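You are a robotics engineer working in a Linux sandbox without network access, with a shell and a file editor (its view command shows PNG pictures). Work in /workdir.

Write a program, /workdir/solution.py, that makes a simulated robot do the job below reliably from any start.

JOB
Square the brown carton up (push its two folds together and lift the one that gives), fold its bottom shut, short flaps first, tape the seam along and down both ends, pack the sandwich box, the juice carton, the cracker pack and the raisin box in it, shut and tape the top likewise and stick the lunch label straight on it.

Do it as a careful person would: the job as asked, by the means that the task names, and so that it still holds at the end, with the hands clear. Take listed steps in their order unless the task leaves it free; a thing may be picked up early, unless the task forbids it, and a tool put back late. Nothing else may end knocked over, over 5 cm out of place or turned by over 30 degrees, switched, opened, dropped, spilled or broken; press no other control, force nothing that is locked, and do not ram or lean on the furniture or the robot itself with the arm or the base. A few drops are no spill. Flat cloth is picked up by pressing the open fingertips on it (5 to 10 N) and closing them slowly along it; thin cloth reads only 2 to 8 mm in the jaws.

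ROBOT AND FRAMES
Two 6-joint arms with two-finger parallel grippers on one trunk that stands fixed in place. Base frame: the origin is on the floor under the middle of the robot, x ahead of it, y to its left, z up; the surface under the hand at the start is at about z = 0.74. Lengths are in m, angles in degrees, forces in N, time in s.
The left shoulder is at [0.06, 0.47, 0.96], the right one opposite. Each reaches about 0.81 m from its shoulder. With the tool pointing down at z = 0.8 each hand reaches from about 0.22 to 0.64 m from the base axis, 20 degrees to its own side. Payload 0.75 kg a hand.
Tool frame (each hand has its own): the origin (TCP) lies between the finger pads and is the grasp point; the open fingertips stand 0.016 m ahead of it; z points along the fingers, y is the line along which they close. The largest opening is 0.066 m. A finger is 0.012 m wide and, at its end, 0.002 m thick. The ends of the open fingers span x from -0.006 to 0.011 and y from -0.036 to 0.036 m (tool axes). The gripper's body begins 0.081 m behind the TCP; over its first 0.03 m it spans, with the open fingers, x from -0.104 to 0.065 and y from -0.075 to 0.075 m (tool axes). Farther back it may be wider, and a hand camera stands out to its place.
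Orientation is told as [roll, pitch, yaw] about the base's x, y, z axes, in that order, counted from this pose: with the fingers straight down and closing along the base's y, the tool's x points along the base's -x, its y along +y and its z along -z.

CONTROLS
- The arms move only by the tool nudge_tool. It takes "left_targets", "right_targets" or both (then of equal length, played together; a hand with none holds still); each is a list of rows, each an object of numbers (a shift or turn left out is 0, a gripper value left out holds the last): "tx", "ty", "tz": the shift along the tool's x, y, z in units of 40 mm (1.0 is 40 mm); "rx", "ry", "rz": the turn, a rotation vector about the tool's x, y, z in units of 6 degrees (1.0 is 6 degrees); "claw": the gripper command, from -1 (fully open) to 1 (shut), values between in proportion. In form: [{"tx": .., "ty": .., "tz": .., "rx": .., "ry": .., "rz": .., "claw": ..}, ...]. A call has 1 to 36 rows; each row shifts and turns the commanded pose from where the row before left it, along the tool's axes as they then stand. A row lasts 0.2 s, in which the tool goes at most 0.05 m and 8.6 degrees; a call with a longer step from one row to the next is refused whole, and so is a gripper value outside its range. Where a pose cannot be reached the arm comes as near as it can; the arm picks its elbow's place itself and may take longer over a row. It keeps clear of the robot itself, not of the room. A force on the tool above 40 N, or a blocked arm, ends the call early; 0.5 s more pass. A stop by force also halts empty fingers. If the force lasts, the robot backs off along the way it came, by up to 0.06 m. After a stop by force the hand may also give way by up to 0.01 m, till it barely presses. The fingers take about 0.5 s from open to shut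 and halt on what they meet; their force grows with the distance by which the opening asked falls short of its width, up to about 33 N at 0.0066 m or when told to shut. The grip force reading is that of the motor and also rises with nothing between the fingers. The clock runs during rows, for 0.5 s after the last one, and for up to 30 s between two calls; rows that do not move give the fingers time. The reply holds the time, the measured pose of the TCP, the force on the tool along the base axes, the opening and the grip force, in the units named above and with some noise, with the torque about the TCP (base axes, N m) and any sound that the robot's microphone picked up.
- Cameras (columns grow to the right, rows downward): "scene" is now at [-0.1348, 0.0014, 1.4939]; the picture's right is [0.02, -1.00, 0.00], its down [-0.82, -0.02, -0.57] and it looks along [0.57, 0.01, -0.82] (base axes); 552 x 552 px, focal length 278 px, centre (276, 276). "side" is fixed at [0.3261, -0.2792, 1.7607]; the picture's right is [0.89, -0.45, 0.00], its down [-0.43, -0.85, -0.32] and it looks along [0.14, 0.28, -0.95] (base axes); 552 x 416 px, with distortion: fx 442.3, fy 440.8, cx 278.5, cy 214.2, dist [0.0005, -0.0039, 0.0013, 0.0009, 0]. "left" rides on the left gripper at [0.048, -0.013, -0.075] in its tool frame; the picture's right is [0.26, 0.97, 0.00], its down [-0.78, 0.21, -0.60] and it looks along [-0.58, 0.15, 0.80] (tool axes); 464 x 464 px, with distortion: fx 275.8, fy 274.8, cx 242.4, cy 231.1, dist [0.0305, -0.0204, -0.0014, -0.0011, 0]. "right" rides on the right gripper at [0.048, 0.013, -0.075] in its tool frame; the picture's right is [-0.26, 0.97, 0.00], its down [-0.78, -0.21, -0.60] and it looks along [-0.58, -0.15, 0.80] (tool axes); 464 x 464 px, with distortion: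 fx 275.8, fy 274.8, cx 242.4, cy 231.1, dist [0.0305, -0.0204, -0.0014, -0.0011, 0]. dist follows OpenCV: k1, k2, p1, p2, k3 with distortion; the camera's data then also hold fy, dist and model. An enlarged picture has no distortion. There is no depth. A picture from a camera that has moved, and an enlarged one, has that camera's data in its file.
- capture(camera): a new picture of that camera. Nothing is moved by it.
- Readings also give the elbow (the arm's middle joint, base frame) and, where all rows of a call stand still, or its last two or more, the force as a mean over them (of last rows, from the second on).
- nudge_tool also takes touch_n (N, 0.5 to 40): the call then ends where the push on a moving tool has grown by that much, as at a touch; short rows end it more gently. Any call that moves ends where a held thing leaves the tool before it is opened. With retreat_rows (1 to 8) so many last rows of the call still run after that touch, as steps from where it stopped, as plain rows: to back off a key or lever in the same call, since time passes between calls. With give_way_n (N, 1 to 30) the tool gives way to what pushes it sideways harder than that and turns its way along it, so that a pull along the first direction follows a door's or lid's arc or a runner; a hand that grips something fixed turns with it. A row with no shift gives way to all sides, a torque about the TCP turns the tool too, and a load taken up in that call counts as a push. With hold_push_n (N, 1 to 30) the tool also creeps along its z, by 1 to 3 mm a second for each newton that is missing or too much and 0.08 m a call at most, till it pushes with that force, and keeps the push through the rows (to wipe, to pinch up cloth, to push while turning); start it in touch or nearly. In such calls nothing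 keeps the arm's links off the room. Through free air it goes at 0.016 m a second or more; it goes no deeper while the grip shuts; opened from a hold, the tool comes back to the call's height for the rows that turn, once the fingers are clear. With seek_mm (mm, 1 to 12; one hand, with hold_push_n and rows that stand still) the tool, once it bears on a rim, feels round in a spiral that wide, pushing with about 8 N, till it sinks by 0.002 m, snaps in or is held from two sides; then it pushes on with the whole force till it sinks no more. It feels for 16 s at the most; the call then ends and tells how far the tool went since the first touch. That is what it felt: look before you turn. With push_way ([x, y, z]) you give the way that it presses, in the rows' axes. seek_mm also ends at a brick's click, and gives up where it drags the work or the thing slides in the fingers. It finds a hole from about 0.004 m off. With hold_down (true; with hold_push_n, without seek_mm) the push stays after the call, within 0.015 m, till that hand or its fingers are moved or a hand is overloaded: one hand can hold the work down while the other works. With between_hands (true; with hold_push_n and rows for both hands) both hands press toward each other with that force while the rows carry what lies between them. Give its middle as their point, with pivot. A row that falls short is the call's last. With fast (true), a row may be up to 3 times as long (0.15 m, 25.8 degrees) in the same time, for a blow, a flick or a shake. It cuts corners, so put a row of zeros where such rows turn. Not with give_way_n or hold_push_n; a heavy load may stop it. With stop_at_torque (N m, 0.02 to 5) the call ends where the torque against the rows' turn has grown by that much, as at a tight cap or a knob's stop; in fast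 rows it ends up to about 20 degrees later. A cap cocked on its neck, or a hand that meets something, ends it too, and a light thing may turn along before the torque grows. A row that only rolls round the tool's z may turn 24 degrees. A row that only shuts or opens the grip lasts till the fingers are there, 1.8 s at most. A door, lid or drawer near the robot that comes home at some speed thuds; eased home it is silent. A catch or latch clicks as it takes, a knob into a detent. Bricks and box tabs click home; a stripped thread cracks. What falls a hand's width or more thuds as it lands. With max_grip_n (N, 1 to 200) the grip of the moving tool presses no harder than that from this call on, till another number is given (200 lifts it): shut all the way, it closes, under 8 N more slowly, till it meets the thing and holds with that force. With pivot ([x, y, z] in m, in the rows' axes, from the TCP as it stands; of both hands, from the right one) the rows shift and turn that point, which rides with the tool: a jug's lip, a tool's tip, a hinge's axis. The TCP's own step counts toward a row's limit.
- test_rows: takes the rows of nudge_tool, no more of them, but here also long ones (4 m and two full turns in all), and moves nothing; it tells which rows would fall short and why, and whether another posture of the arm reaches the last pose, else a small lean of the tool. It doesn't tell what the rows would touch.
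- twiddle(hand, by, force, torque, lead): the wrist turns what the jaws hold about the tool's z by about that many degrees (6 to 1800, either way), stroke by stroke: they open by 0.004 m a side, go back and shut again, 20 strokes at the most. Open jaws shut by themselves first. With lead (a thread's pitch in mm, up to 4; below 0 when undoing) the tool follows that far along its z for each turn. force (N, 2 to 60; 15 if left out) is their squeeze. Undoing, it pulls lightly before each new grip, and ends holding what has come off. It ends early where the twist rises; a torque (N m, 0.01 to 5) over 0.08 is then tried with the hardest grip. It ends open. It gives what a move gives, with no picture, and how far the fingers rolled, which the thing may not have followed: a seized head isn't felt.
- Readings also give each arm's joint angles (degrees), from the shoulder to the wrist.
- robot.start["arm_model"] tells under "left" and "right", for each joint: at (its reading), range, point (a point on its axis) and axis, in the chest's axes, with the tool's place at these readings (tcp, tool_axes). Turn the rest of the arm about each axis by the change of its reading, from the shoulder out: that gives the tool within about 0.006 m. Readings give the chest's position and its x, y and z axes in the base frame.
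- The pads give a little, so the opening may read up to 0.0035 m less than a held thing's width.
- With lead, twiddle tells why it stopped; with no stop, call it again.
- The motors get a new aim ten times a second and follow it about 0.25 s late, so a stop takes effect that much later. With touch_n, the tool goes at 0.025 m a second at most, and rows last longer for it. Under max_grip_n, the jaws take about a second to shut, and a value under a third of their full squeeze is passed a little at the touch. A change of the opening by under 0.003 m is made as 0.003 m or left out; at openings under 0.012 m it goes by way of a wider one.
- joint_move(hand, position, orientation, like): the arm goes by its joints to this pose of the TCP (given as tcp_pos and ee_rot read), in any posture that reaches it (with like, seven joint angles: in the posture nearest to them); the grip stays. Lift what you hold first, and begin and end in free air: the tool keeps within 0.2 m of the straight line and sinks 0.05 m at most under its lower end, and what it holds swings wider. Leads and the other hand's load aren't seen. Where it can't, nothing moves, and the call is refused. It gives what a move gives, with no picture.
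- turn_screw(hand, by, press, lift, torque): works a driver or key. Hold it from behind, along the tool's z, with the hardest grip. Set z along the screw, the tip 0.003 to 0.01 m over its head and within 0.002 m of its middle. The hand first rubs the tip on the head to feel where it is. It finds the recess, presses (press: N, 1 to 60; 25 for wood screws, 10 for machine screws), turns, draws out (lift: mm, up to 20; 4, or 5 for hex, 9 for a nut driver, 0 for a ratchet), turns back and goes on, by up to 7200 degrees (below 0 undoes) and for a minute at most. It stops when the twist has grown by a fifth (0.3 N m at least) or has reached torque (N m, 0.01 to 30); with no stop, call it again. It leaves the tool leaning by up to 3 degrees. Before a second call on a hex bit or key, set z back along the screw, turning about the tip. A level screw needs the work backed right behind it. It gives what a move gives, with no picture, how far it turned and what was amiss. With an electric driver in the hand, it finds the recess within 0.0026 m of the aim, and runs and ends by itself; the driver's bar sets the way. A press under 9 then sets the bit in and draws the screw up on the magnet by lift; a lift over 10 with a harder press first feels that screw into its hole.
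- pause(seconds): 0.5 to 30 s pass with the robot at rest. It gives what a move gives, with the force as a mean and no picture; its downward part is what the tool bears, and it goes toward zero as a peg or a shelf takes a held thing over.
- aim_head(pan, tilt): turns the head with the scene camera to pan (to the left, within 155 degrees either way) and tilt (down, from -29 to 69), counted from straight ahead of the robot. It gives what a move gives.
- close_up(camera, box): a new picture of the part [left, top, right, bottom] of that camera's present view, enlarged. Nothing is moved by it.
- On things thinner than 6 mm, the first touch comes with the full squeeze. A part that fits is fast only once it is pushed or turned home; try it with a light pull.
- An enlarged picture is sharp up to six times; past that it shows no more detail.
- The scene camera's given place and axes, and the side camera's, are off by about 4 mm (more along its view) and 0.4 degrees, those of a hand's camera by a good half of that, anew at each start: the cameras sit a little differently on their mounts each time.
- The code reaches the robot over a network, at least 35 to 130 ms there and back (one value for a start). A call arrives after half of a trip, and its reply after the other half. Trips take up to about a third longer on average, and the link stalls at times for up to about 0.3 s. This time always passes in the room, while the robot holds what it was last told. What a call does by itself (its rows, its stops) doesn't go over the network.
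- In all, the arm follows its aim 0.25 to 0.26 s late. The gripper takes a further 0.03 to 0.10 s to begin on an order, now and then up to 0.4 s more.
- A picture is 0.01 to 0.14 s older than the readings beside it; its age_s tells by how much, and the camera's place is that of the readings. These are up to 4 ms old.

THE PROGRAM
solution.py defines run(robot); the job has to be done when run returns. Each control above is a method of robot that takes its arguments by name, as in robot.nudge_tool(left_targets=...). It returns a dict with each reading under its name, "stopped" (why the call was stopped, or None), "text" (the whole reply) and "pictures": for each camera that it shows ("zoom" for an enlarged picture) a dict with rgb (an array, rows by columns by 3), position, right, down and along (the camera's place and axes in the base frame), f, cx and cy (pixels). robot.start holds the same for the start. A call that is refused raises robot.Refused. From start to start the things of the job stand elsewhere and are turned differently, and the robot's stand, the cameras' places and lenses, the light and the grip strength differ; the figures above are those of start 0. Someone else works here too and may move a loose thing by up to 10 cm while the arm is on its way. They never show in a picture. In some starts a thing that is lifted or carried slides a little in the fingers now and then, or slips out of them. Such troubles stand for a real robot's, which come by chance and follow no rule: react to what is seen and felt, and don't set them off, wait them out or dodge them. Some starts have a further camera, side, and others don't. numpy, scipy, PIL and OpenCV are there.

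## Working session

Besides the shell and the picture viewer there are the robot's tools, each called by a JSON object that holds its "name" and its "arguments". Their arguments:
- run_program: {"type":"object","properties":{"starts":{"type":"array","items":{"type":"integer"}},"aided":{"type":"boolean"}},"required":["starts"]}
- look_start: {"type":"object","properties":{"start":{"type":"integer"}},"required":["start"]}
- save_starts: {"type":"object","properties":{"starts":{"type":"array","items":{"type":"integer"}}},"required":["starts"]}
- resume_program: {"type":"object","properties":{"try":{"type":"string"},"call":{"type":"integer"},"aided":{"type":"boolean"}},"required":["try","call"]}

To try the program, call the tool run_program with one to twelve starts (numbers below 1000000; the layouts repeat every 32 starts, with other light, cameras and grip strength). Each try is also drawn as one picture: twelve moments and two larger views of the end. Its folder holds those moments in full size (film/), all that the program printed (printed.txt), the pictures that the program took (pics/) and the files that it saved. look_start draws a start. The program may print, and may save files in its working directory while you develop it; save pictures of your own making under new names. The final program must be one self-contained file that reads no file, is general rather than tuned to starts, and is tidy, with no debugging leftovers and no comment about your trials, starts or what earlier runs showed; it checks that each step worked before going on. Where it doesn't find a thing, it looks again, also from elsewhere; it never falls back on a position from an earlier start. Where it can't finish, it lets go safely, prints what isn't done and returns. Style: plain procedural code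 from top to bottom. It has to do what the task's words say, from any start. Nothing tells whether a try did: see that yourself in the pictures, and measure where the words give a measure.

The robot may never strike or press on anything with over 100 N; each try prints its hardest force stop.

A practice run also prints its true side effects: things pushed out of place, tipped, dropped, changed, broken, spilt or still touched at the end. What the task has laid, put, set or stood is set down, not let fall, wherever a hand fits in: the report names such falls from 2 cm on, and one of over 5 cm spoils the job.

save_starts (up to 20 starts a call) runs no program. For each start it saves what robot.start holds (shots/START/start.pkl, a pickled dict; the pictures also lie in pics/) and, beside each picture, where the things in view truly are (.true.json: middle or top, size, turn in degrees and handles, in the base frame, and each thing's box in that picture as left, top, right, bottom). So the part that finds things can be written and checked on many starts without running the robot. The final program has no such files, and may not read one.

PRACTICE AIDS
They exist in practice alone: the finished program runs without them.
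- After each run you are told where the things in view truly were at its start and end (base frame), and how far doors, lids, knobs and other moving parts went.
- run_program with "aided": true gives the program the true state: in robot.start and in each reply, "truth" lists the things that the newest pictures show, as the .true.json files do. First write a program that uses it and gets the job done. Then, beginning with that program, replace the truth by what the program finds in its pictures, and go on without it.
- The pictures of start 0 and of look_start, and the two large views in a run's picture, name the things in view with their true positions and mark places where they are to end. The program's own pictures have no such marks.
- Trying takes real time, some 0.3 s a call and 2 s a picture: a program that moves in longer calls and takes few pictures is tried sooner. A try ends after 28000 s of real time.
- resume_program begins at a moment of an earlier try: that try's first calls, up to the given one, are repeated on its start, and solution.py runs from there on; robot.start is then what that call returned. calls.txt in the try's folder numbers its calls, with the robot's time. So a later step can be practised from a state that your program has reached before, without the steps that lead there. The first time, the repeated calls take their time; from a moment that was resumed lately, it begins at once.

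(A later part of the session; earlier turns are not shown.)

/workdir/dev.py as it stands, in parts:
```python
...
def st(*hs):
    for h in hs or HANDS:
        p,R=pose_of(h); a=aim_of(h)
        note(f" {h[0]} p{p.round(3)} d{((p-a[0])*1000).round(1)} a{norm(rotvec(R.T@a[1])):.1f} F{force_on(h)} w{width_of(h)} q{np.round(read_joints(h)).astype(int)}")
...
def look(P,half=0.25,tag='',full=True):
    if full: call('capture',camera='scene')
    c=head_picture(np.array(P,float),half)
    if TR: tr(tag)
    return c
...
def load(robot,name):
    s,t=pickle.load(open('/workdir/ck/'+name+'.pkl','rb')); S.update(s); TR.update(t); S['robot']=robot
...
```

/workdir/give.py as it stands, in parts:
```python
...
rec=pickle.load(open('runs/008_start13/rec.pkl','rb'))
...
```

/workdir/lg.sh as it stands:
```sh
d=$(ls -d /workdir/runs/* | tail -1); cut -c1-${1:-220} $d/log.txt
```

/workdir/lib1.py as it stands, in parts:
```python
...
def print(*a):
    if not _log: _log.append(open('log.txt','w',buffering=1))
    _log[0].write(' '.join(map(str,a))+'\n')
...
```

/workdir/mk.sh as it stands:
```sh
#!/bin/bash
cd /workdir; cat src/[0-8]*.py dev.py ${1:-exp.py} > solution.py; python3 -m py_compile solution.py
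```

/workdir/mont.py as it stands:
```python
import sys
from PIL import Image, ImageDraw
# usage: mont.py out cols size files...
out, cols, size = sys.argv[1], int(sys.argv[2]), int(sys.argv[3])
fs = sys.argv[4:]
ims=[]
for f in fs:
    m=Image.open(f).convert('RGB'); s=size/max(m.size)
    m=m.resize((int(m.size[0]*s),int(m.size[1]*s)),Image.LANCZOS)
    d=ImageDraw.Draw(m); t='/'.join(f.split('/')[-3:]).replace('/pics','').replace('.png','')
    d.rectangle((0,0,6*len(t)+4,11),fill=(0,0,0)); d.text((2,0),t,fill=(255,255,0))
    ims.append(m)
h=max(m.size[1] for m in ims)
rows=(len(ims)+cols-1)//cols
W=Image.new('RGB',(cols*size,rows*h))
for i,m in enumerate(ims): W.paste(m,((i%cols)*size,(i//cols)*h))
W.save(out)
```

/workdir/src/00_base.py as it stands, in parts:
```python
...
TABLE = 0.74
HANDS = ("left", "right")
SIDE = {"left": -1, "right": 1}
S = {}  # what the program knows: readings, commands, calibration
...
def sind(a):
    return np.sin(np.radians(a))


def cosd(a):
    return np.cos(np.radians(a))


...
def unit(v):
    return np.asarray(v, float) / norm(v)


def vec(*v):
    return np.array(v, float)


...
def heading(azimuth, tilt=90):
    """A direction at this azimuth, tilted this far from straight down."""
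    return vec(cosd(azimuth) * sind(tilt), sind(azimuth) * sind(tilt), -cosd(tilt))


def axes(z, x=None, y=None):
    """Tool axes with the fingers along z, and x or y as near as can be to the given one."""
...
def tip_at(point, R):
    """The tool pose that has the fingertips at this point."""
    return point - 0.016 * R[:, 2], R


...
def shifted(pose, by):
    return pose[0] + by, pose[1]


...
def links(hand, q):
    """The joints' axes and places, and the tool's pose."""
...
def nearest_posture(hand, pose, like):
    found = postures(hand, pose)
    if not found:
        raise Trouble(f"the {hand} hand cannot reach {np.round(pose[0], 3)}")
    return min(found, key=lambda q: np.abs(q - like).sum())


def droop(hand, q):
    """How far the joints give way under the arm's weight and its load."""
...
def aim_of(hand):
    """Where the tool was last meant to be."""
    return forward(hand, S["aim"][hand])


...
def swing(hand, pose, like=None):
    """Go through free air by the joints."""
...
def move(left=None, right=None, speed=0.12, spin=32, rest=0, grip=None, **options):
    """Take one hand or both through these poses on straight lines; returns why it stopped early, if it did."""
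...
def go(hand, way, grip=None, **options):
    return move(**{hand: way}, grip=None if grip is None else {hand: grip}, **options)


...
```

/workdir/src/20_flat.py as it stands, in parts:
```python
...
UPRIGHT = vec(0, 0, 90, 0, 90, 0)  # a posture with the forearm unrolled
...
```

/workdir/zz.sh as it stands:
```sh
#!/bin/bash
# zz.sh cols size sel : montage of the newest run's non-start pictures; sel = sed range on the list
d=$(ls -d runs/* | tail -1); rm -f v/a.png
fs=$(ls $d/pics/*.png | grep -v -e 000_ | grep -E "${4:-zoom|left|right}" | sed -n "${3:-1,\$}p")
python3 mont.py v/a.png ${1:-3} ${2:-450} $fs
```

View /workdir/start0/pics/000_scene.png

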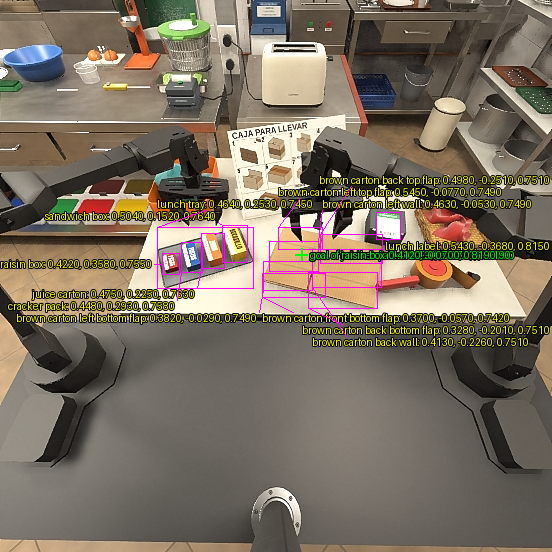

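```bash
cd /workdir && ls runs && ./lg.sh && python3 -c "
import json
t=json.load(open('shots/13/pics/000_scene.true.json'))
ts=t['things'] if isinstance(t,dict) else t
for x in ts: print({k:v for k,v in x.items() if k!='box'})
"; ls shots/13 shots/13/pics
```

```text
002_start0
003_start0
004_start0
005_start7
006_start7
007_start12
007_start13
007_start8
008_start13
009_start13
010_start13
[60]  l p[0.41  0.193 0.76 ] d[ 3.3  4.6 -0.9] a0.5 F[ 1.   1.7 -6.1] w0.066 q[  28   34  111   50   34 -107]
[61]  l p[0.413 0.191 0.761] d[ 5.3 11.4  0.2] a0.5 F[-10.2  14.   10. ] w0.066 q[  28   34  110   49   34 -106]
[61]  r p[ 0.414 -0.182  0.757] d[  5.4 -14.2  -0.2] a0.9 F[-11.9 -14.6   8. ] w0.066 q[ 34  35 102  22  35 -70]
[63]  c[0.41, 0.084, 0.742] y-89.0 t0 bbf=0 btf=0 bw=178 fbf=0 ftf=0 lbf=0 ltf=0 lw=2 rbf=-0
[64]  l p[0.414 0.191 0.761] d[ 6.5 10.9  0.5] a0.7 F[-7.5 12.   9.9] w0.066 q[  28   34  110   49   34 -106]
[64]  r p[ 0.416 -0.182  0.778] d[  7.5 -16.3  -5.3] a0.9 F[ 0.  -7.  -7.6] w0.066 q[ 34  32 101  20  38 -68]
[66] 10 c[0.412, 0.083, 0.748] y-89.0 t3 bbf=0 btf=0 bw=178 fbf=0 ftf=0 lbf=0 ltf=0 lw=2 rbf=-0
[67]  l p[0.416 0.192 0.761] d[ 8.3 12.3  0.3] a1.1 F[-7.9 12.6  9.1] w0.066 q[  28   34  110   49   33 -106]
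[67]  r p[ 0.422 -0.175  0.827] d[ 14.1 -27.   -5.4] a1.7 F[ -0.7 -13.3  -5.1] w0.066 q[ 35  28  97  16  46 -62]
[69] 30 c[0.415, 0.086, 0.762] y-88.0 t11 bbf=0 btf=0 bw=178 fbf=0 ftf=0 lbf=0 ltf=0 lw=2 rbf=-0
[70]  l p[0.426 0.206 0.761] d[18.8 25.6 -0. ] a3.3 F[-6.  18.4  9.4] w0.066 q[  26   34  110   49   33 -105]
[70]  r p[ 0.446 -0.145  0.886] d[ 38.4 -52.2  -0.9] a3.0 F[ -8.9 -29.5   7.2] w0.066 q[ 37  28  84  12  57 -55]
[72] 60 c[0.429, 0.104, 0.78] y-86.0 t21 bbf=0 btf=0 bw=178 fbf=0 ftf=0 lbf=0 ltf=0 lw=2 rbf=-0 rw=2
[73] STOP stopped in row 5 (right hand): the arm was blocked (hand on something outside); the commanded pose is now the measured one
[73]  l p[0.43  0.21  0.761] d[22.8 30.1  0.6] a4.7 F[-0.8  1.8  3. ] w0.066 q[  25   34  110   49   33 -104]
[73]  r p[ 0.458 -0.139  0.893] d[-0.2  0.  -0.4] a0.1 F[6.8 5.3 1.1] w0.066 q[ 37  30  79  11  60 -54]
[75] 85 c[0.436, 0.109, 0.782] y-85.0 t22 bbf=0 btf=0 bw=178 fbf=0 ftf=0 lbf=0 ltf=0 lw=2 rbf=-0 rw=2
[75] CK a
[78] free c[0.436, 0.1, 0.742] y-85.0 t0 bw=178 fbf=-0 ftf=-0 lbf=0 ltf=0 lw=2 rbf=-0
[81] free c[0.436, 0.1, 0.742] y-85.0 t0 bw=178 fbf=-0 ftf=-0 lbf=0 ltf=0 lw=2
{'name': 'brown carton', 'centre': [0.434, 0.088, 0.742], 'size': [0.21, 0.101, 0.004], 'yaw': -79.0, 'tilt': 0, 'foot_top_z': [0.74, 0.743]}
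{'name': 'sandwich box', 'centre': [0.519, 0.501, 0.764], 'size': [0.125, 0.052, 0.04], 'yaw': 3.0, 'tilt': 0, 'foot_top_z': [0.744, 0.784]}
{'name': 'brown carton inside', 'top': [0.391, 0.079, 0.818], 'size': [0.198, 0.138], 'yaw': -79.0}
{'name': 'juice carton', 'centre': [0.524, 0.423, 0.763], 'size': [0.118, 0.047, 0.038], 'yaw': 3.0, 'tilt': 0, 'foot_top_z': [0.744, 0.782]}
{'name': 'cracker pack', 'centre': [0.527, 0.35, 0.758], 'size': [0.1, 0.045, 0.028], 'yaw': 3.0, 'tilt': 0, 'foot_top_z': [0.744, 0.772]}
{'name': 'raisin box', 'centre': [0.531, 0.28, 0.755], 'size': [0.062, 0.042, 0.022], 'yaw': 3.0, 'tilt': 0, 'foot_top_z': [0.744, 0.766]}
{'name': 'lunch label', 'centre': [0.506, -0.289, 0.815], 'size': [0.076, 0.114, 0.0], 'yaw': -84.0, 'tilt': 0, 'foot_top_z': [0.814, 0.816]}
{'name': 'brown carton back bottom flap', 'centre': [0.375, -0.076, 0.751], 'handles': [[0.352, -0.115, 0.751]], 'moves': 'turns', 'axis': [0.18, -0.98, 0.0], 'pivot': [0.412, -0.069, 0.751], 'now': 0.0, 'shut_open': [90.0, 0.0]}
{'name': 'brown carton back wall', 'centre': [0.462, -0.06, 0.751], 'moves': 'turns', 'axis': [-0.98, -0.18, 0.0], 'pivot': [0.481, -0.163, 0.749], 'now': 178.0, 'shut_open': [90.0, 0.0]}
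{'name': 'brown carton front bottom flap', 'centre': [0.347, 0.071, 0.742], 'handles': [[0.312, 0.099, 0.742]], 'moves': 'turns', 'axis': [-0.18, 0.98, 0.0], 'pivot': [0.385, 0.078, 0.742], 'now': 0.0, 'shut_open': [90.0, 0.0]}
{'name': 'brown carton left bottom flap', 'centre': [0.345, 0.102, 0.748], 'handles': [[0.32, 0.073, 0.749]], 'moves': 'turns', 'axis': [0.18, -0.98, 0.03], 'pivot': [0.383, 0.109, 0.748], 'now': 0.0, 'shut_open': [90.0, 0.0]}
{'name': 'brown carton left wall', 'centre': [0.429, 0.117, 0.748], 'moves': 'turns', 'axis': [-0.98, -0.18, 0.0], 'pivot': [0.443, 0.043, 0.749], 'now': 2.0, 'shut_open': [90.0, 0.0]}
{'name': 'brown carton back top flap', 'centre': [0.549, -0.043, 0.751], 'handles': [[0.579, -0.038, 0.751]], 'moves': 'turns', 'axis': [-0.18, 0.98, 0.0], 'pivot': [0.512, -0.05, 0.751], 'now': 0.0, 'shut_open': [90.0, 0.0]}
{'name': 'brown carton front top flap', 'centre': [0.522, 0.104, 0.742], 'handles': [[0.551, 0.109, 0.742]], 'moves': 'turns', 'axis': [0.18, -0.98, 0.0], 'pivot': [0.484, 0.097, 0.742], 'now': 0.0, 'shut_open': [90.0, 0.0]}
{'name': 'brown carton left top flap', 'centre': [0.512, 0.133, 0.748], 'handles': [[0.542, 0.138, 0.748]], 'moves': 'turns', 'axis': [-0.18, 0.98, -0.03], 'pivot': [0.475, 0.126, 0.748], 'now': 0.0, 'shut_open': [90.0, 0.0]}
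{'name': 'lunch tray', 'centre': [0.525, 0.393, 0.745], 'size': [0.17, 0.3, 0.01], 'yaw': 3.0, 'tilt': 0, 'foot_top_z': [0.74, 0.75]}
shots/13:
pics
start.pkl

shots/13/pics:
000_left.json
000_left.png
000_left.true.json
000_right.json
000_right.png
000_right.true.json
000_scene.json
000_scene.png
000_scene.true.json
000_side.json
000_side.png
000_side.true.json
```

```bash
cd /workdir && ls runs/002_start0/pics runs/003_start0/pics runs/004_start0/pics runs/005_start7/pics runs/006_start7/pics runs/010_start13/pics | grep -v json | tr '\n' ' '; ./zz.sh 3 500
```

```text
runs/002_start0/pics: 000_left.png 000_right.png 000_scene.png 000_side.png 004_scene.png 005_zoom.png 006_zoom.png 007_zoom.png 008_zoom.png 009_zoom.png  runs/003_start0/pics: 000_left.png 000_right.png 000_scene.png 000_side.png  runs/004_start0/pics: 000_left.png 000_right.png 000_scene.png 000_side.png 004_scene.png 005_zoom.png 007_right.png 009_right.png 010_right.png 013_right.png 015_right.png 016_right.png 020_scene.png 021_zoom.png 023_scene.png 024_zoom.png  runs/005_start7/pics: 000_left.png 000_right.png 000_scene.png 000_side.png 011_scene.png 012_zoom.png 015_zoom.png 017_zoom.png 020_zoom.png 022_zoom.png 025_zoom.png 027_zoom.png 030_zoom.png  runs/006_start7/pics: 000_left.png 000_right.png 000_scene.png 000_side.png 011_scene.png 012_zoom.png 021_scene.png 022_zoom.png 024_scene.png 025_zoom.png 027_scene.png 028_zoom.png 030_scene.png 031_zoom.png 033_scene.png 034_zoom.png 036_scene.png 037_zoom.png 040_scene.png 041_zoom.png  runs/010_start13/pics: 076_scene.png 077_zoom.png 079_scene.png 080_zoom.png 082_scene.png 083_zoom.png 085_scene.png 086_zoom.png 088_scene.png 089_zoom.png 091_scene.png 092_zoom.png 095_scene.png 096_zoom.png 
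```

View /workdir/v/a.png

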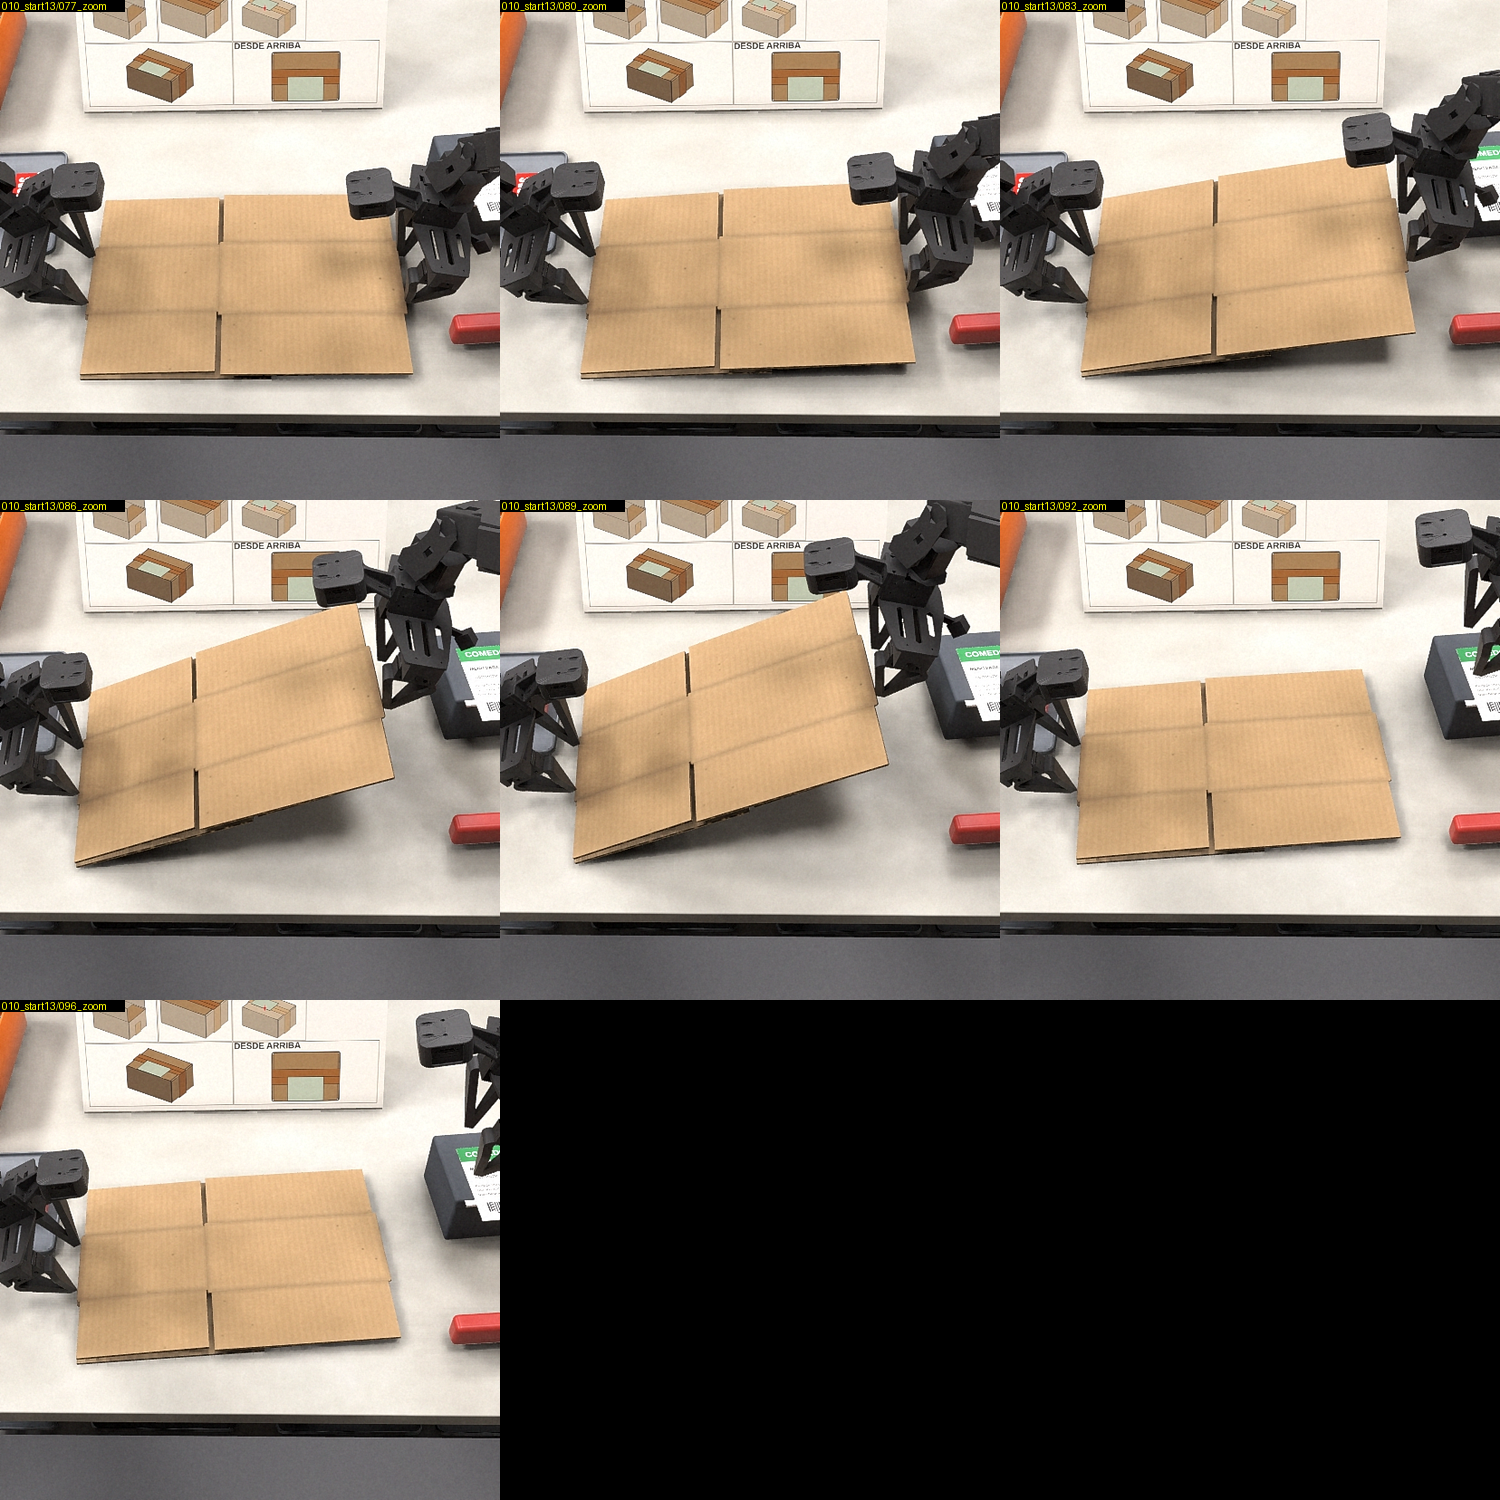

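```bash
cd /workdir && python3 mont.py v/a.png 3 600 runs/002_start0/pics/00[5-9]_zoom.png
```

```text
(no output)
```

View /workdir/v/a.png

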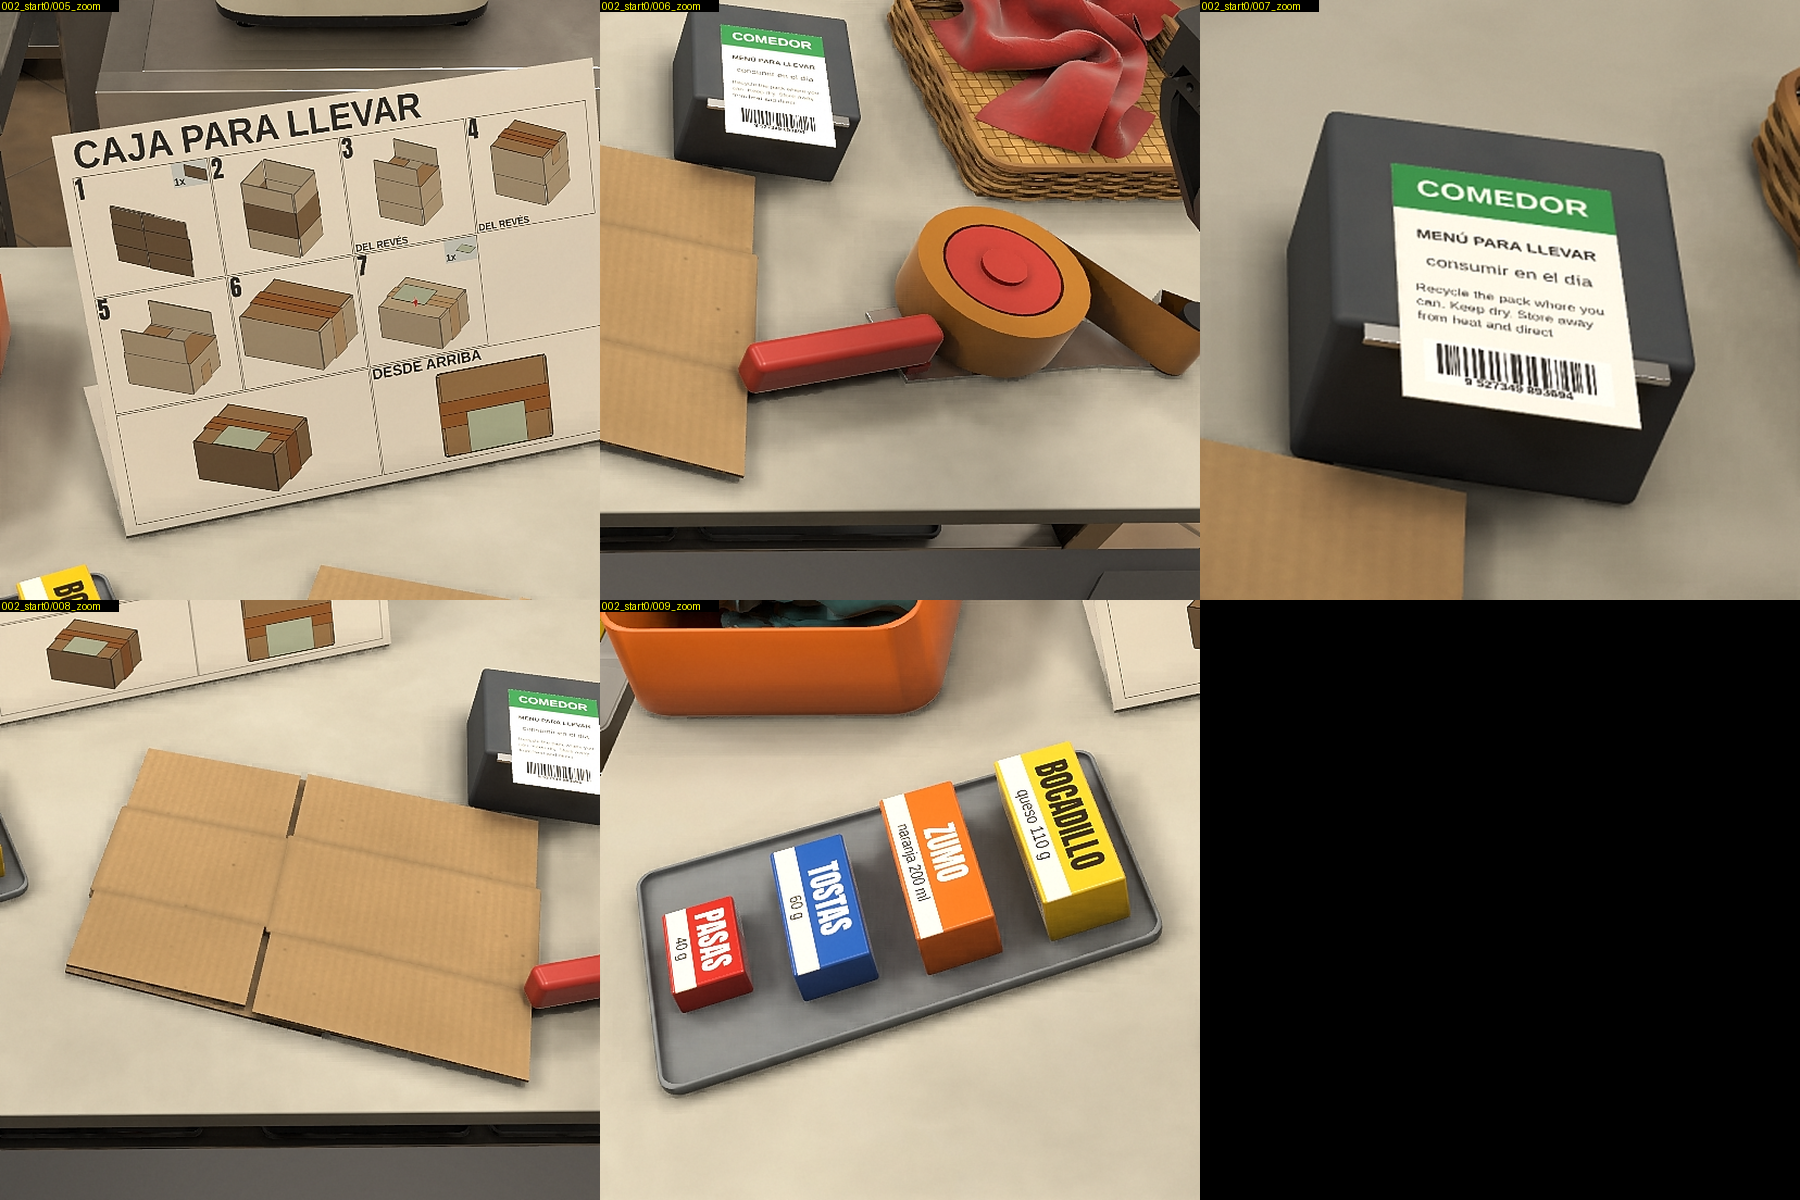

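```bash
cd /workdir && cat > exp.py <<'EOF'
def flatpose():
    c=TR['brown carton']; u=heading(c['yaw']); return vec(c['centre'][0],c['centre'][1],TABLE)+0.075*u,u
def trial(tag,tl,zl,tr_,zr,sq,thin=True):
    look(vec(0.41,0,0.78),0.28,'start '+tag); M,u=flatpose(); w=np.cross(Z,u)
    def ori(hand,tilt):
        s=SIDE[hand]; z=unit(-Z*cosd(tilt)-s*u*sind(tilt)+0.15*X)
        return axes(z,x=-w) if thin else axes(z,x=-s*u*-1)
    RL,RR=ori('left',tl),ori('right',tr_)
    L=lambda d,z: tip_at(M-(0.18+d)*u+z*Z,RL); R=lambda d,z: tip_at(M+(0.18+d)*u+z*Z,RR)
    swing('left',L(0.015,0.08),UPRIGHT); swing('right',R(0.015,0.08),UPRIGHT)
    move(L(0.015,zl),R(0.015,zr),grip={'left':0,'right':0},speed=0.08); st()
    move(L(-sq,zl),R(-sq,zr),speed=0.04); st(); look(M+0.03*Z,0.24,'sq',False)
    for up in (0.015,0.04):
        go('right',R(-sq-0.15+np.sqrt(0.15**2-up**2),zr+up),speed=0.04); st('right'); look(M+0.03*Z,0.24,up,False)
    go('right',R(-sq,zr),speed=0.04)
    move(L(0.015,zl+0.002),R(0.015,zr+0.002),speed=0.05)
    move(L(0.015,0.1),R(0.015,0.1))
def main(robot):
    load(robot,'b')
    move(shifted(aim_of('left'),0.1*Z),shifted(aim_of('right'),0.1*Z))
    trial('a',25,0.002,10,0.009,0.035)
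    trial('b',10,0.002,10,0.003,0.035)
EOF
./mk.sh
```

```text
(no output)
```

{"name": "resume_program", "arguments": {"try": "009_start13", "call": 59, "aided": true}}

```text
start 13: the program ran to its end; ended at 103 s after 29 calls; force stops 2, the hardest at 46 N; side effects: none; picture: runs/011_start13/film.png
truly, at the start (base frame, m): brown carton middle [0.434, 0.088, 0.742], turned -79.0 degrees; sandwich box middle [0.519, 0.501, 0.764], turned 3.0 degrees; brown carton inside top [0.391, 0.079, 0.818], turned -79.0 degrees; juice carton middle [0.524, 0.423, 0.763], turned 3.0 degrees; cracker pack middle [0.527, 0.35, 0.758], turned 3.0 degrees; raisin box middle [0.531, 0.28, 0.755], turned 3.0 degrees; lunch label middle [0.506, -0.289, 0.815], turned -84.0 degrees; brown carton back bottom flap middle [0.375, -0.076, 0.751], turned to 0.0 degrees (shut 90.0, open 0.0); brown carton back wall middle [0.462, -0.06, 0.751], turned to 178.0 degrees (shut 90.0, open 0.0); brown carton front bottom flap middle [0.347, 0.071, 0.742], turned to 0.0 degrees (shut 90.0, open 0.0); brown carton left bottom flap middle [0.345, 0.102, 0.748], turned to 0.0 degrees (shut 90.0, open 0.0); brown carton left wall middle [0.429, 0.117, 0.748], turned to 2.0 degrees (shut 90.0, open 0.0); brown carton back top flap middle [0.549, -0.043, 0.751], turned to 0.0 degrees (shut 90.0, open 0.0); brown carton front top flap middle [0.522, 0.104, 0.742], turned to 0.0 degrees (shut 90.0, open 0.0); brown carton left top flap middle [0.512, 0.133, 0.748], turned to 0.0 degrees (shut 90.0, open 0.0); lunch tray middle [0.525, 0.393, 0.745], turned 3.0 degrees
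truly, at the end (base frame, m): brown carton middle [0.413, 0.118, 0.742], turned -91.0 degrees; sandwich box middle [0.519, 0.501, 0.764], turned 3.0 degrees; brown carton inside top [0.369, 0.119, 0.818], turned -91.0 degrees; juice carton middle [0.524, 0.423, 0.763], turned 3.0 degrees; cracker pack middle [0.527, 0.35, 0.758], turned 3.0 degrees; raisin box middle [0.531, 0.28, 0.755], turned 3.0 degrees; lunch label middle [0.506, -0.289, 0.815], turned -84.0 degrees; brown carton left wall middle [0.414, 0.148, 0.748], turned to 2.0 degrees (shut 90.0, open 0.0); brown carton right wall middle [0.411, -0.062, 0.744], turned to 2.0 degrees (shut 90.0, open 0.0); brown carton left bottom flap middle [0.329, 0.149, 0.748], turned to 0.0 degrees (shut 90.0, open 0.0); brown carton left top flap middle [0.499, 0.147, 0.748], turned to 0.0 degrees (shut 90.0, open 0.0); brown carton back wall middle [0.412, -0.032, 0.751], turned to 178.0 degrees (shut 90.0, open 0.0); brown carton right bottom flap middle [0.326, -0.061, 0.744], turned to -0.0 degrees (shut 90.0, open 0.0); brown carton front bottom flap middle [0.325, 0.119, 0.742], turned to 0.2 degrees (shut 90.0, open 0.0); brown carton front top flap middle [0.502, 0.117, 0.742], turned to 0.1 degrees (shut 90.0, open 0.0); brown carton back bottom flap middle [0.323, -0.031, 0.751], turned to 0.0 degrees (shut 90.0, open 0.0)
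truly, parts that move: brown carton back bottom flap turns from 90 (shut) to 0 (open) degrees: 0 at the start, 0 to 0 on the way, 0 at the end; brown carton back wall turns from 90 (shut) to 0 (open) degrees: 178 at the start, 175.9 to 178 on the way, 178 at the end; brown carton front bottom flap turns from 90 (shut) to 0 (open) degrees: 0 at the start, 0 to 0.2 on the way, 0.2 at the end; brown carton left bottom flap turns from 90 (shut) to 0 (open) degrees: 0 at the start, 0 to 0 on the way, 0 at the end; brown carton left wall turns from 90 (shut) to 0 (open) degrees: 2 at the start, 2 to 4.1 on the way, 2 at the end; brown carton back top flap turns from 90 (shut) to 0 (open) degrees: 0 at the start, 0 to 0 on the way, 0 at the end; brown carton front top flap turns from 90 (shut) to 0 (open) degrees: 0 at the start, 0 to 0.1 on the way, 0.1 at the end; brown carton left top flap turns from 90 (shut) to 0 (open) degrees: 0 at the start, 0 to 0 on the way, 0 at the end
```

```bash
cd /workdir && ./lg.sh; ./zz.sh 4 450
```

```text
[62] start a c[0.408, 0.085, 0.742] y-90.0 t0 bbf=0 btf=0 bw=178 fbf=0 ftf=0 lbf=0 ltf=0 lw=2 rw=2
[65]  l p[0.405 0.213 0.757] d[-0.9  1.2  0.8] a0.2 F[-7.2  5.7  9.1] w0.0 q[ 30  30 118  52  21 -19]
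[65]  r p[ 0.406 -0.186  0.766] d[0.1 1.3 1.2] a0.2 F[1.5 2.  3.5] w0.0 q[ 38  31 108   7  26  36]
[66] STOP stopped in row 7 (left hand): the force on the tool passed its limit at 46 N (the readings are from after the stop); the commanded
[66]  l p[0.419 0.198 0.757] d[-0.3 -0.3 -0.2] a0.1 F[-2.4  2.4  6.6] w0.0 q[ 31  32 114  46  21  -9]
[66]  r p[ 0.418 -0.174  0.762] d[0.5 0.3 0.3] a0.1 F[ 6.   3.4 -2. ] w0.0 q[ 39  34 102   4  30  42]
[67] sq c[0.416, 0.091, 0.743] y-89.0 t1 bbf=0 btf=0 bw=178 fbf=0 ftf=0 lbf=0 ltf=0 lw=2 rbf=-0 rw=2
[68]  r p[ 0.424 -0.168  0.778] d[ 18.4 -31.4  -1.8] a3.4 F[  2.5 -13.5  -7.3] w0.0 q[ 40  33 100   3  33  44]
[69] 0.015 c[0.419, 0.095, 0.748] y-88.0 t2 bbf=0 btf=0 bw=178 ftf=0 lbf=0 ltf=0 lw=2 rbf=-0 rw=2
[70]  r p[ 0.427 -0.165  0.805] d[ 21.8 -32.5   0.9] a3.3 F[  0.  -15.5  -6.2] w0.0 q[40 30 99  2 37 45]
[71] 0.04 c[0.42, 0.097, 0.755] y-88.0 t6 bbf=0 btf=0 bw=178 ftf=0 lbf=0 ltf=0 lw=2 rbf=-0 rw=2
[76] start b c[0.41, 0.101, 0.742] y-90.0 t0 bbf=0 bw=178 fbf=0 ftf=0 lbf=0 ltf=0 lw=2 rbf=0 rw=2
[79]  l p[0.408 0.224 0.758] d[0.7 0.2 0.7] a0.3 F[ 1.1 -1.5  3.4] w0.0 q[ 34  30 113   4  26  29]
[79]  r p[ 0.406 -0.171  0.759] d[-1.4  1.1  0.3] a0.4 F[0.4 0.  4.3] w0.0 q[ 40  33 105   6  27  39]
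[80] STOP stopped in row 7 (left hand): the force on the tool passed its limit at 40 N (the readings are from after the stop); the commanded
[80]  l p[0.416 0.214 0.758] d[ 0.3 -0.2 -0. ] a0.1 F[ 3.2 -3.2  3.3] w0.0 q[ 36  32 109   0  30  34]
[80]  r p[ 0.422 -0.156  0.758] d[-0.   0.1 -0. ] a0.1 F[ 6.8  4.3 -1.6] w0.0 q[41 36 99  3 31 44]
[81] sq c[0.417, 0.11, 0.742] y-89.0 t0 bbf=0 btf=0 bw=178 fbf=0 ftf=0 lbf=0 ltf=0 lw=2 rbf=0 rw=2
[82]  r p[ 0.427 -0.152  0.774] d[ 19.3 -30.5   0.6] a2.4 F[  0.1 -14.2  -6.9] w0.0 q[41 35 97  3 34 45]
[83] 0.015 c[0.419, 0.114, 0.746] y-88.0 t3 bbf=0 bw=178 fbf=0 ftf=0 lbf=0 ltf=0 lw=2 rbf=0 rw=2
[84]  r p[ 0.43  -0.148  0.801] d[ 22.5 -31.6   2.8] a2.9 F[  2.1 -13.6  -4.2] w0.0 q[41 32 96  2 38 46]
[85] 0.04 c[0.42, 0.115, 0.754] y-87.0 t7 bbf=0 bw=178 fbf=0 ftf=0 lbf=0 ltf=0 lw=2 rbf=0 rw=2
```

```bash
cd /workdir && cat give.py; cat > give2.py <<'EOF'
import pickle,numpy as np,glob
exec(open('src/00_base.py').read())
np.set_printoptions(precision=2,suppress=True,linewidth=200)
S['load']={h:(0,np.zeros(3)) for h in HANDS}
rows=[]
for f in ['runs/009_start13/rec.pkl','runs/010_start13/rec.pkl','runs/011_start13/rec.pkl']:
    for n,sent,r in pickle.load(open(f,'rb')):
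        if r.get('stopped') or n<47: continue
        for h in HANDS:
            q=np.delete(r[h+'_joint angles'],2)
            try: qc=nearest_posture(h,sent[h],q)
            except Exception: continue
            ax,at,(p,R)=links(h,q)
            F=np.array(r[h+'_ft_force']);M=np.array(r[h+'_moment'])
            tau=(np.cross(p-at,F)*ax).sum(1)+ax@M
            d=q-qc-droop(h,q)
            rows.append((f[5:8],n,h,d,tau))
D=np.array([r[3] for r in rows]);T=np.array([r[4] for r in rows])
for j in range(6):
    k=np.polyfit(T[:,j],D[:,j],1); print(j,k,np.std(D[:,j]-np.polyval(k,T[:,j])),np.std(D[:,j]))
for r in rows:
    if np.abs(r[3]).max()>1.2: print(r[:3],r[3],r[4])
EOF
python3 give2.py
```

```text
exec(open('/workdir/solution.py').read())
rec=pickle.load(open('runs/008_start13/rec.pkl','rb'))
S['load']={h:(0,np.zeros(3)) for h in HANDS}
rows=[]
# sent is recorded before the call's update -> take it from the next record
for (n,_,r),(_,sent,_) in zip(rec,rec[1:]):
    S['reading']=r
    for h in HANDS:
        q=read_joints(h)
        if n<4: continue
        q=nearest_posture(h,read_pose(h),q); qs=nearest_posture(h,sent[h],q)
        axis,at,(p,R)=links(h,q); F=force_on(h); M=np.array(r[h+'_moment'])
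        tau=(np.cross(p-at,F)*axis).sum(1)+axis@M
        rows.append((n,h,q-qs,tau,droop(h,q)/np.maximum(SAG,1e-9)))
co=[]
for j in range(6):
    A=np.array([[r[3][j],r[4][j]] for r in rows if r[0]<59]); b=np.array([r[2][j] for r in rows if r[0]<59])
    c=np.linalg.lstsq(A,b,rcond=1e-6)[0]; print(j,c,np.std(b-A@c),np.std(b)); co.append(c)
co=np.array(co)
for r in rows:
    if r[0] in(58,59,60,61,67,73): print(r[0],r[1],(r[2]-co[:,0]*r[3]-co[:,1]*r[4]).round(2))
print()
for r in rows:
    if r[1]=='right' and (r[0]>40 or 24<r[0]<34): print(r[0],r[2].round(2),r[3].round(2),r[4][1:3].round(1))
0 [0.55 0.12] 6.563561026138514 6.631744230350236
1 [-0.81  0.41] 17.06434288225675 17.15231827008638
2 [-1.68  1.15] 6.387294414216321 7.666133264243369
3 [0.53 0.05] 7.182798681259151 7.18958714136571
4 [-1.97 -0.28] 15.120764837215152 15.344342093949562
5 [21.21  0.59] 22.786641231712498 22.907079103200367
('009', 47, 'left') [ 26.83  63.7  -23.24  -4.59 -52.25  36.42] [-0.06  0.7   3.25  0.13  2.08  0.01]
('009', 48, 'right') [ 24.43  70.58 -37.23   1.45 -48.46  15.52] [0.35 0.56 3.28 0.06 2.36 0.  ]
('009', 49, 'left') [-0.02  6.58  2.97  0.04 -9.67 -0.35] [ 0.03 -1.68 -1.4  -0.11 -0.3  -0.02]
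('009', 49, 'right') [-0.02  5.98  2.67  0.   -8.76 -0.34] [ 0.07 -2.33 -1.93 -0.05 -0.54 -0.08]
('009', 50, 'left') [-0.12  1.11 -0.15 -0.16 -2.1   0.05] [-0.25 -5.95 -2.   -0.11  0.75  0.09]
('009', 50, 'right') [-0.12  1.01 -0.51 -0.1  -2.11  0.26] [-0.45 -6.04 -2.8  -0.12  0.12  0.1 ]
('009', 51, 'left') [ 1.98 -3.23  3.31 -0.36 -1.98 -8.05] [-0.99 -2.7  -4.44 -0.44 -1.8  -0.06]
('009', 51, 'right') [ 3.88 -9.98 16.47 -0.51 -8.62 13.96] [-1.1  -2.79 -4.73 -0.32 -1.98 -0.06]
('009', 52, 'left') [ 0.05 -9.94 -2.64 -0.28 13.26  0.06] [-0.02  2.5   1.4   0.12 -0.07  0.05]
('009', 52, 'right') [-0.11 -9.41 -3.12 -0.37 13.34  0.18] [-0.    2.79  1.59 -0.03  0.06 -0.01]
('009', 53, 'left') [-28.35 -60.33  19.48  -0.17  54.07 -27.53] [ 0.18  0.07 -1.98  0.15 -1.34 -0.02]
('009', 54, 'right') [-28.41 -60.19  19.5   -0.03  54.05 -28.01] [ 0.16 -0.25 -2.02  0.25 -1.1   0.02]
('009', 56, 'left') [   7.59   52.66   -3.81   39.57  -55.67 -108.1 ] [ 0.47  0.25  2.52 -0.46  1.58 -0.06]
('009', 57, 'right') [ 14.33  51.36 -13.64  15.3  -45.42 -83.24] [ 0.82  0.71  3.05 -0.13  1.91 -0.01]
('009', 58, 'left') [ -0.08  14.98   2.91  15.95 -12.33 -21.04] [ 0.46 -2.11  2.48 -0.41  1.76 -0.04]
('009', 58, 'right') [  0.06  15.87   6.65   6.91 -21.61  -9.98] [-0.09 -1.6  -1.41  0.1  -0.29 -0.04]
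('009', 59, 'left') [ 0.72 -0.05 -1.71 -0.84 -0.23  3.57] [-1.44 -2.33  2.59 -0.55  1.25  0.12]
('009', 59, 'right') [ 2.56  0.6  -3.72 -2.13  1.26  4.81] [ 0.45 -0.12  2.59 -0.12  1.42  0.01]
('009', 62, 'left') [-1.63 -0.91  0.39  0.04  0.22 -0.1 ] [-1.08 -1.92  1.39 -0.33  0.8   0.06]
('009', 62, 'right') [ 0.07 -3.67 -0.25 -1.86  3.66  2.55] [-0.26  2.6   1.31 -0.15 -0.1   0.06]
('009', 65, 'left') [-1.43 -0.81  0.29  0.04  0.22 -0.2 ] [-0.97 -1.99  1.   -0.27  0.66  0.04]
('009', 65, 'right') [ 1.72 -3.42 -3.78 -3.1   7.63  5.71] [-0.17  2.9   1.8  -0.18  0.07  0.08]
('009', 68, 'right') [  5.48   1.29 -12.77  -3.48  10.71  10.07] [ 0.11  0.78  3.35 -0.22  1.96  0.03]
('009', 71, 'right') [  5.76   7.48 -18.31  -2.35   8.92   8.69] [ 0.38  0.79  3.64 -0.09  2.62  0.03]
('009', 74, 'right') [ -8.61 -14.98  21.12   2.6   -4.47 -10.61] [-0.39  0.13 -2.81  0.23 -2.18  0.04]
('010', 61, 'right') [-0.43 -0.09 -1.04 -1.47  1.06  0.55] [-1.55 -0.16  5.43 -0.98  2.94 -0.16]
('010', 64, 'left') [-1.65 -0.87  0.58 -0.57  0.2  -0.74] [-1.76 -1.48  3.31 -0.99  1.66 -0.1 ]
('010', 64, 'right') [-1.85 -3.53  0.48 -2.31  3.2   0.74] [-2.37  4.08  3.34 -1.14  0.51 -0.18]
('010', 67, 'left') [-1.95 -0.87  0.48 -0.57  0.1  -0.54] [-2.13 -1.17  3.57 -0.95  1.42  0.03]
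('010', 67, 'right') [-1.5  -3.45 -3.13 -4.35  7.9   3.42] [-4.28  3.42  4.37 -2.03  1.35 -0.37]
('010', 70, 'left') [-3.95 -0.77  0.48 -0.97 -0.11  0.06] [-5.17 -1.29  3.63 -1.29  0.45  0.19]
('010', 70, 'right') [ -1.48   0.89 -12.39  -5.56  11.97   4.98] [-7.75 -1.69  5.56 -3.25  4.6  -0.64]
('010', 76, 'left') [-4.55 -0.87  0.48 -0.77 -0.21  0.56] [-0.19  0.03  0.27  0.03  0.23  0.07]
('010', 76, 'right') [-10.61 -12.87  12.84   2.7   -0.81 -12.1 ] [-0.39  0.2  -3.1   0.05 -2.39 -0.02]
('010', 79, 'left') [-4.55 -0.87  0.48 -0.77 -0.21  0.56] [-0.3  -0.37 -0.1   0.01  0.08  0.02]
('011', 60, 'left') [  0.17 -14.53  -0.8  -14.12  10.18  17.8 ] [ 0.09  2.4   1.52 -0.29 -0.14  0.01]
('011', 60, 'right') [ -0.13 -12.52  -2.3   -5.44  13.75   7.15] [-0.23  2.25  1.03 -0.19 -0.24  0.01]
('011', 63, 'left') [  1.07  -1.38   8.42  -3.74 -13.87  91.07] [-0.75  1.06 -2.05  0.15 -1.28  0.05]
('011', 64, 'right') [  3.77  -0.07   6.6  -12.81 -11.18 101.92] [-0.21  0.45 -3.    0.09 -1.79  0.05]
('011', 65, 'left') [ -0.07  12.21   0.7   19.15  -8.74 -21.06] [ 0.14 -1.66  2.26 -0.34  1.36 -0.08]
('011', 65, 'right') [ -0.     9.83   0.98   1.59 -10.28  -1.97] [ 0.34 -1.91 -1.74  0.02 -0.48 -0.08]
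('011', 68, 'right') [ 0.2  -2.18 -2.48 -0.86  3.16  2.55] [-5.7   5.01  4.93 -1.39  1.86 -0.02]
('011', 70, 'right') [-3.87 -2.47 -0.39 -1.8   4.65  0.12] [-5.7   4.45  5.5  -1.54  2.11 -0.03]
('011', 72, 'left') [-1.07 -1.22  0.04 -0.32  0.27 -0.44] [-1.79 -1.99 -0.08 -0.24 -0.17 -0.07]
('011', 72, 'right') [-4.31  4.11  2.65 -0.59 -5.54 -2.2 ] [-4.74 -0.74  1.5  -1.51  1.15 -0.35]
('011', 73, 'left') [-1.57 -3.48  3.75  5.79  0.68 -9.94] [ 0.2   0.91 -2.27  0.23 -1.   -0.05]
('011', 73, 'right') [-4.64 -5.81  7.74  2.91 -3.42 -7.69] [-0.27  0.95 -2.52 -0.05 -1.42 -0.05]
('011', 74, 'left') [ -0.31 -14.27  -1.93 -22.34  11.53  24.24] [ 0.04  2.41  1.69 -0.16  0.1   0.05]
('011', 74, 'right') [  0.46 -11.34  -3.29  -1.48  14.21   2.11] [-0.06  2.93  1.92  0.02  0.24  0.07]
('011', 77, 'left') [  4.69   4.1   -4.45 -27.07   4.7   24.65] [0.26 0.22 3.01 0.11 1.55 0.03]
('011', 78, 'right') [ 1.76  4.39 -1.26 -0.46 -2.49  1.7 ] [-0.32  0.19  2.63 -0.03  1.64  0.07]
('011', 79, 'left') [ -0.1   10.02   1.96   2.28 -12.35  -2.49] [ 0.32 -1.56 -1.28  0.01 -0.24 -0.06]
('011', 79, 'right') [  0.13   8.99   1.95   1.44 -10.84  -1.85] [-0.05 -1.91 -1.06 -0.07 -0.13 -0.07]
('011', 82, 'right') [-0.04 -2.21 -2.37  0.11  3.17  0.19] [-5.18  4.98  5.41 -1.33  1.94 -0.09]
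('011', 84, 'right') [-3.88 -2.67 -0.06 -1.38  4.26 -0.44] [-5.72  3.16  3.91 -1.46  1.49 -0.03]
('011', 86, 'left') [-0.82 -1.25  0.08 -0.23 -0.1  -0.57] [-1.02 -2.6  -0.82 -0.24  0.1  -0.05]
('011', 86, 'right') [-4.4   3.95  2.54  0.01 -5.23 -3.26] [-4.94 -0.89  1.54 -1.46  1.21 -0.31]
('011', 87, 'left') [-1.12 -4.01  4.39  4.68 -4.42 -6.98] [ 0.08  1.03 -2.59  0.02 -1.41 -0.03]
('011', 87, 'right') [-4.45 -6.37  8.62  3.02 -3.79 -7.6 ] [ 0.12  0.97 -2.53  0.14 -1.44  0.05]
('011', 88, 'left') [ -0.34 -12.95  -2.74  -2.36  14.89   2.38] [-0.31  2.48  1.82 -0.08  0.22  0.01]
('011', 88, 'right') [  0.09 -12.13  -2.92  -0.95  14.52   0.72] [0.19 2.33 1.62 0.06 0.21 0.01]
```

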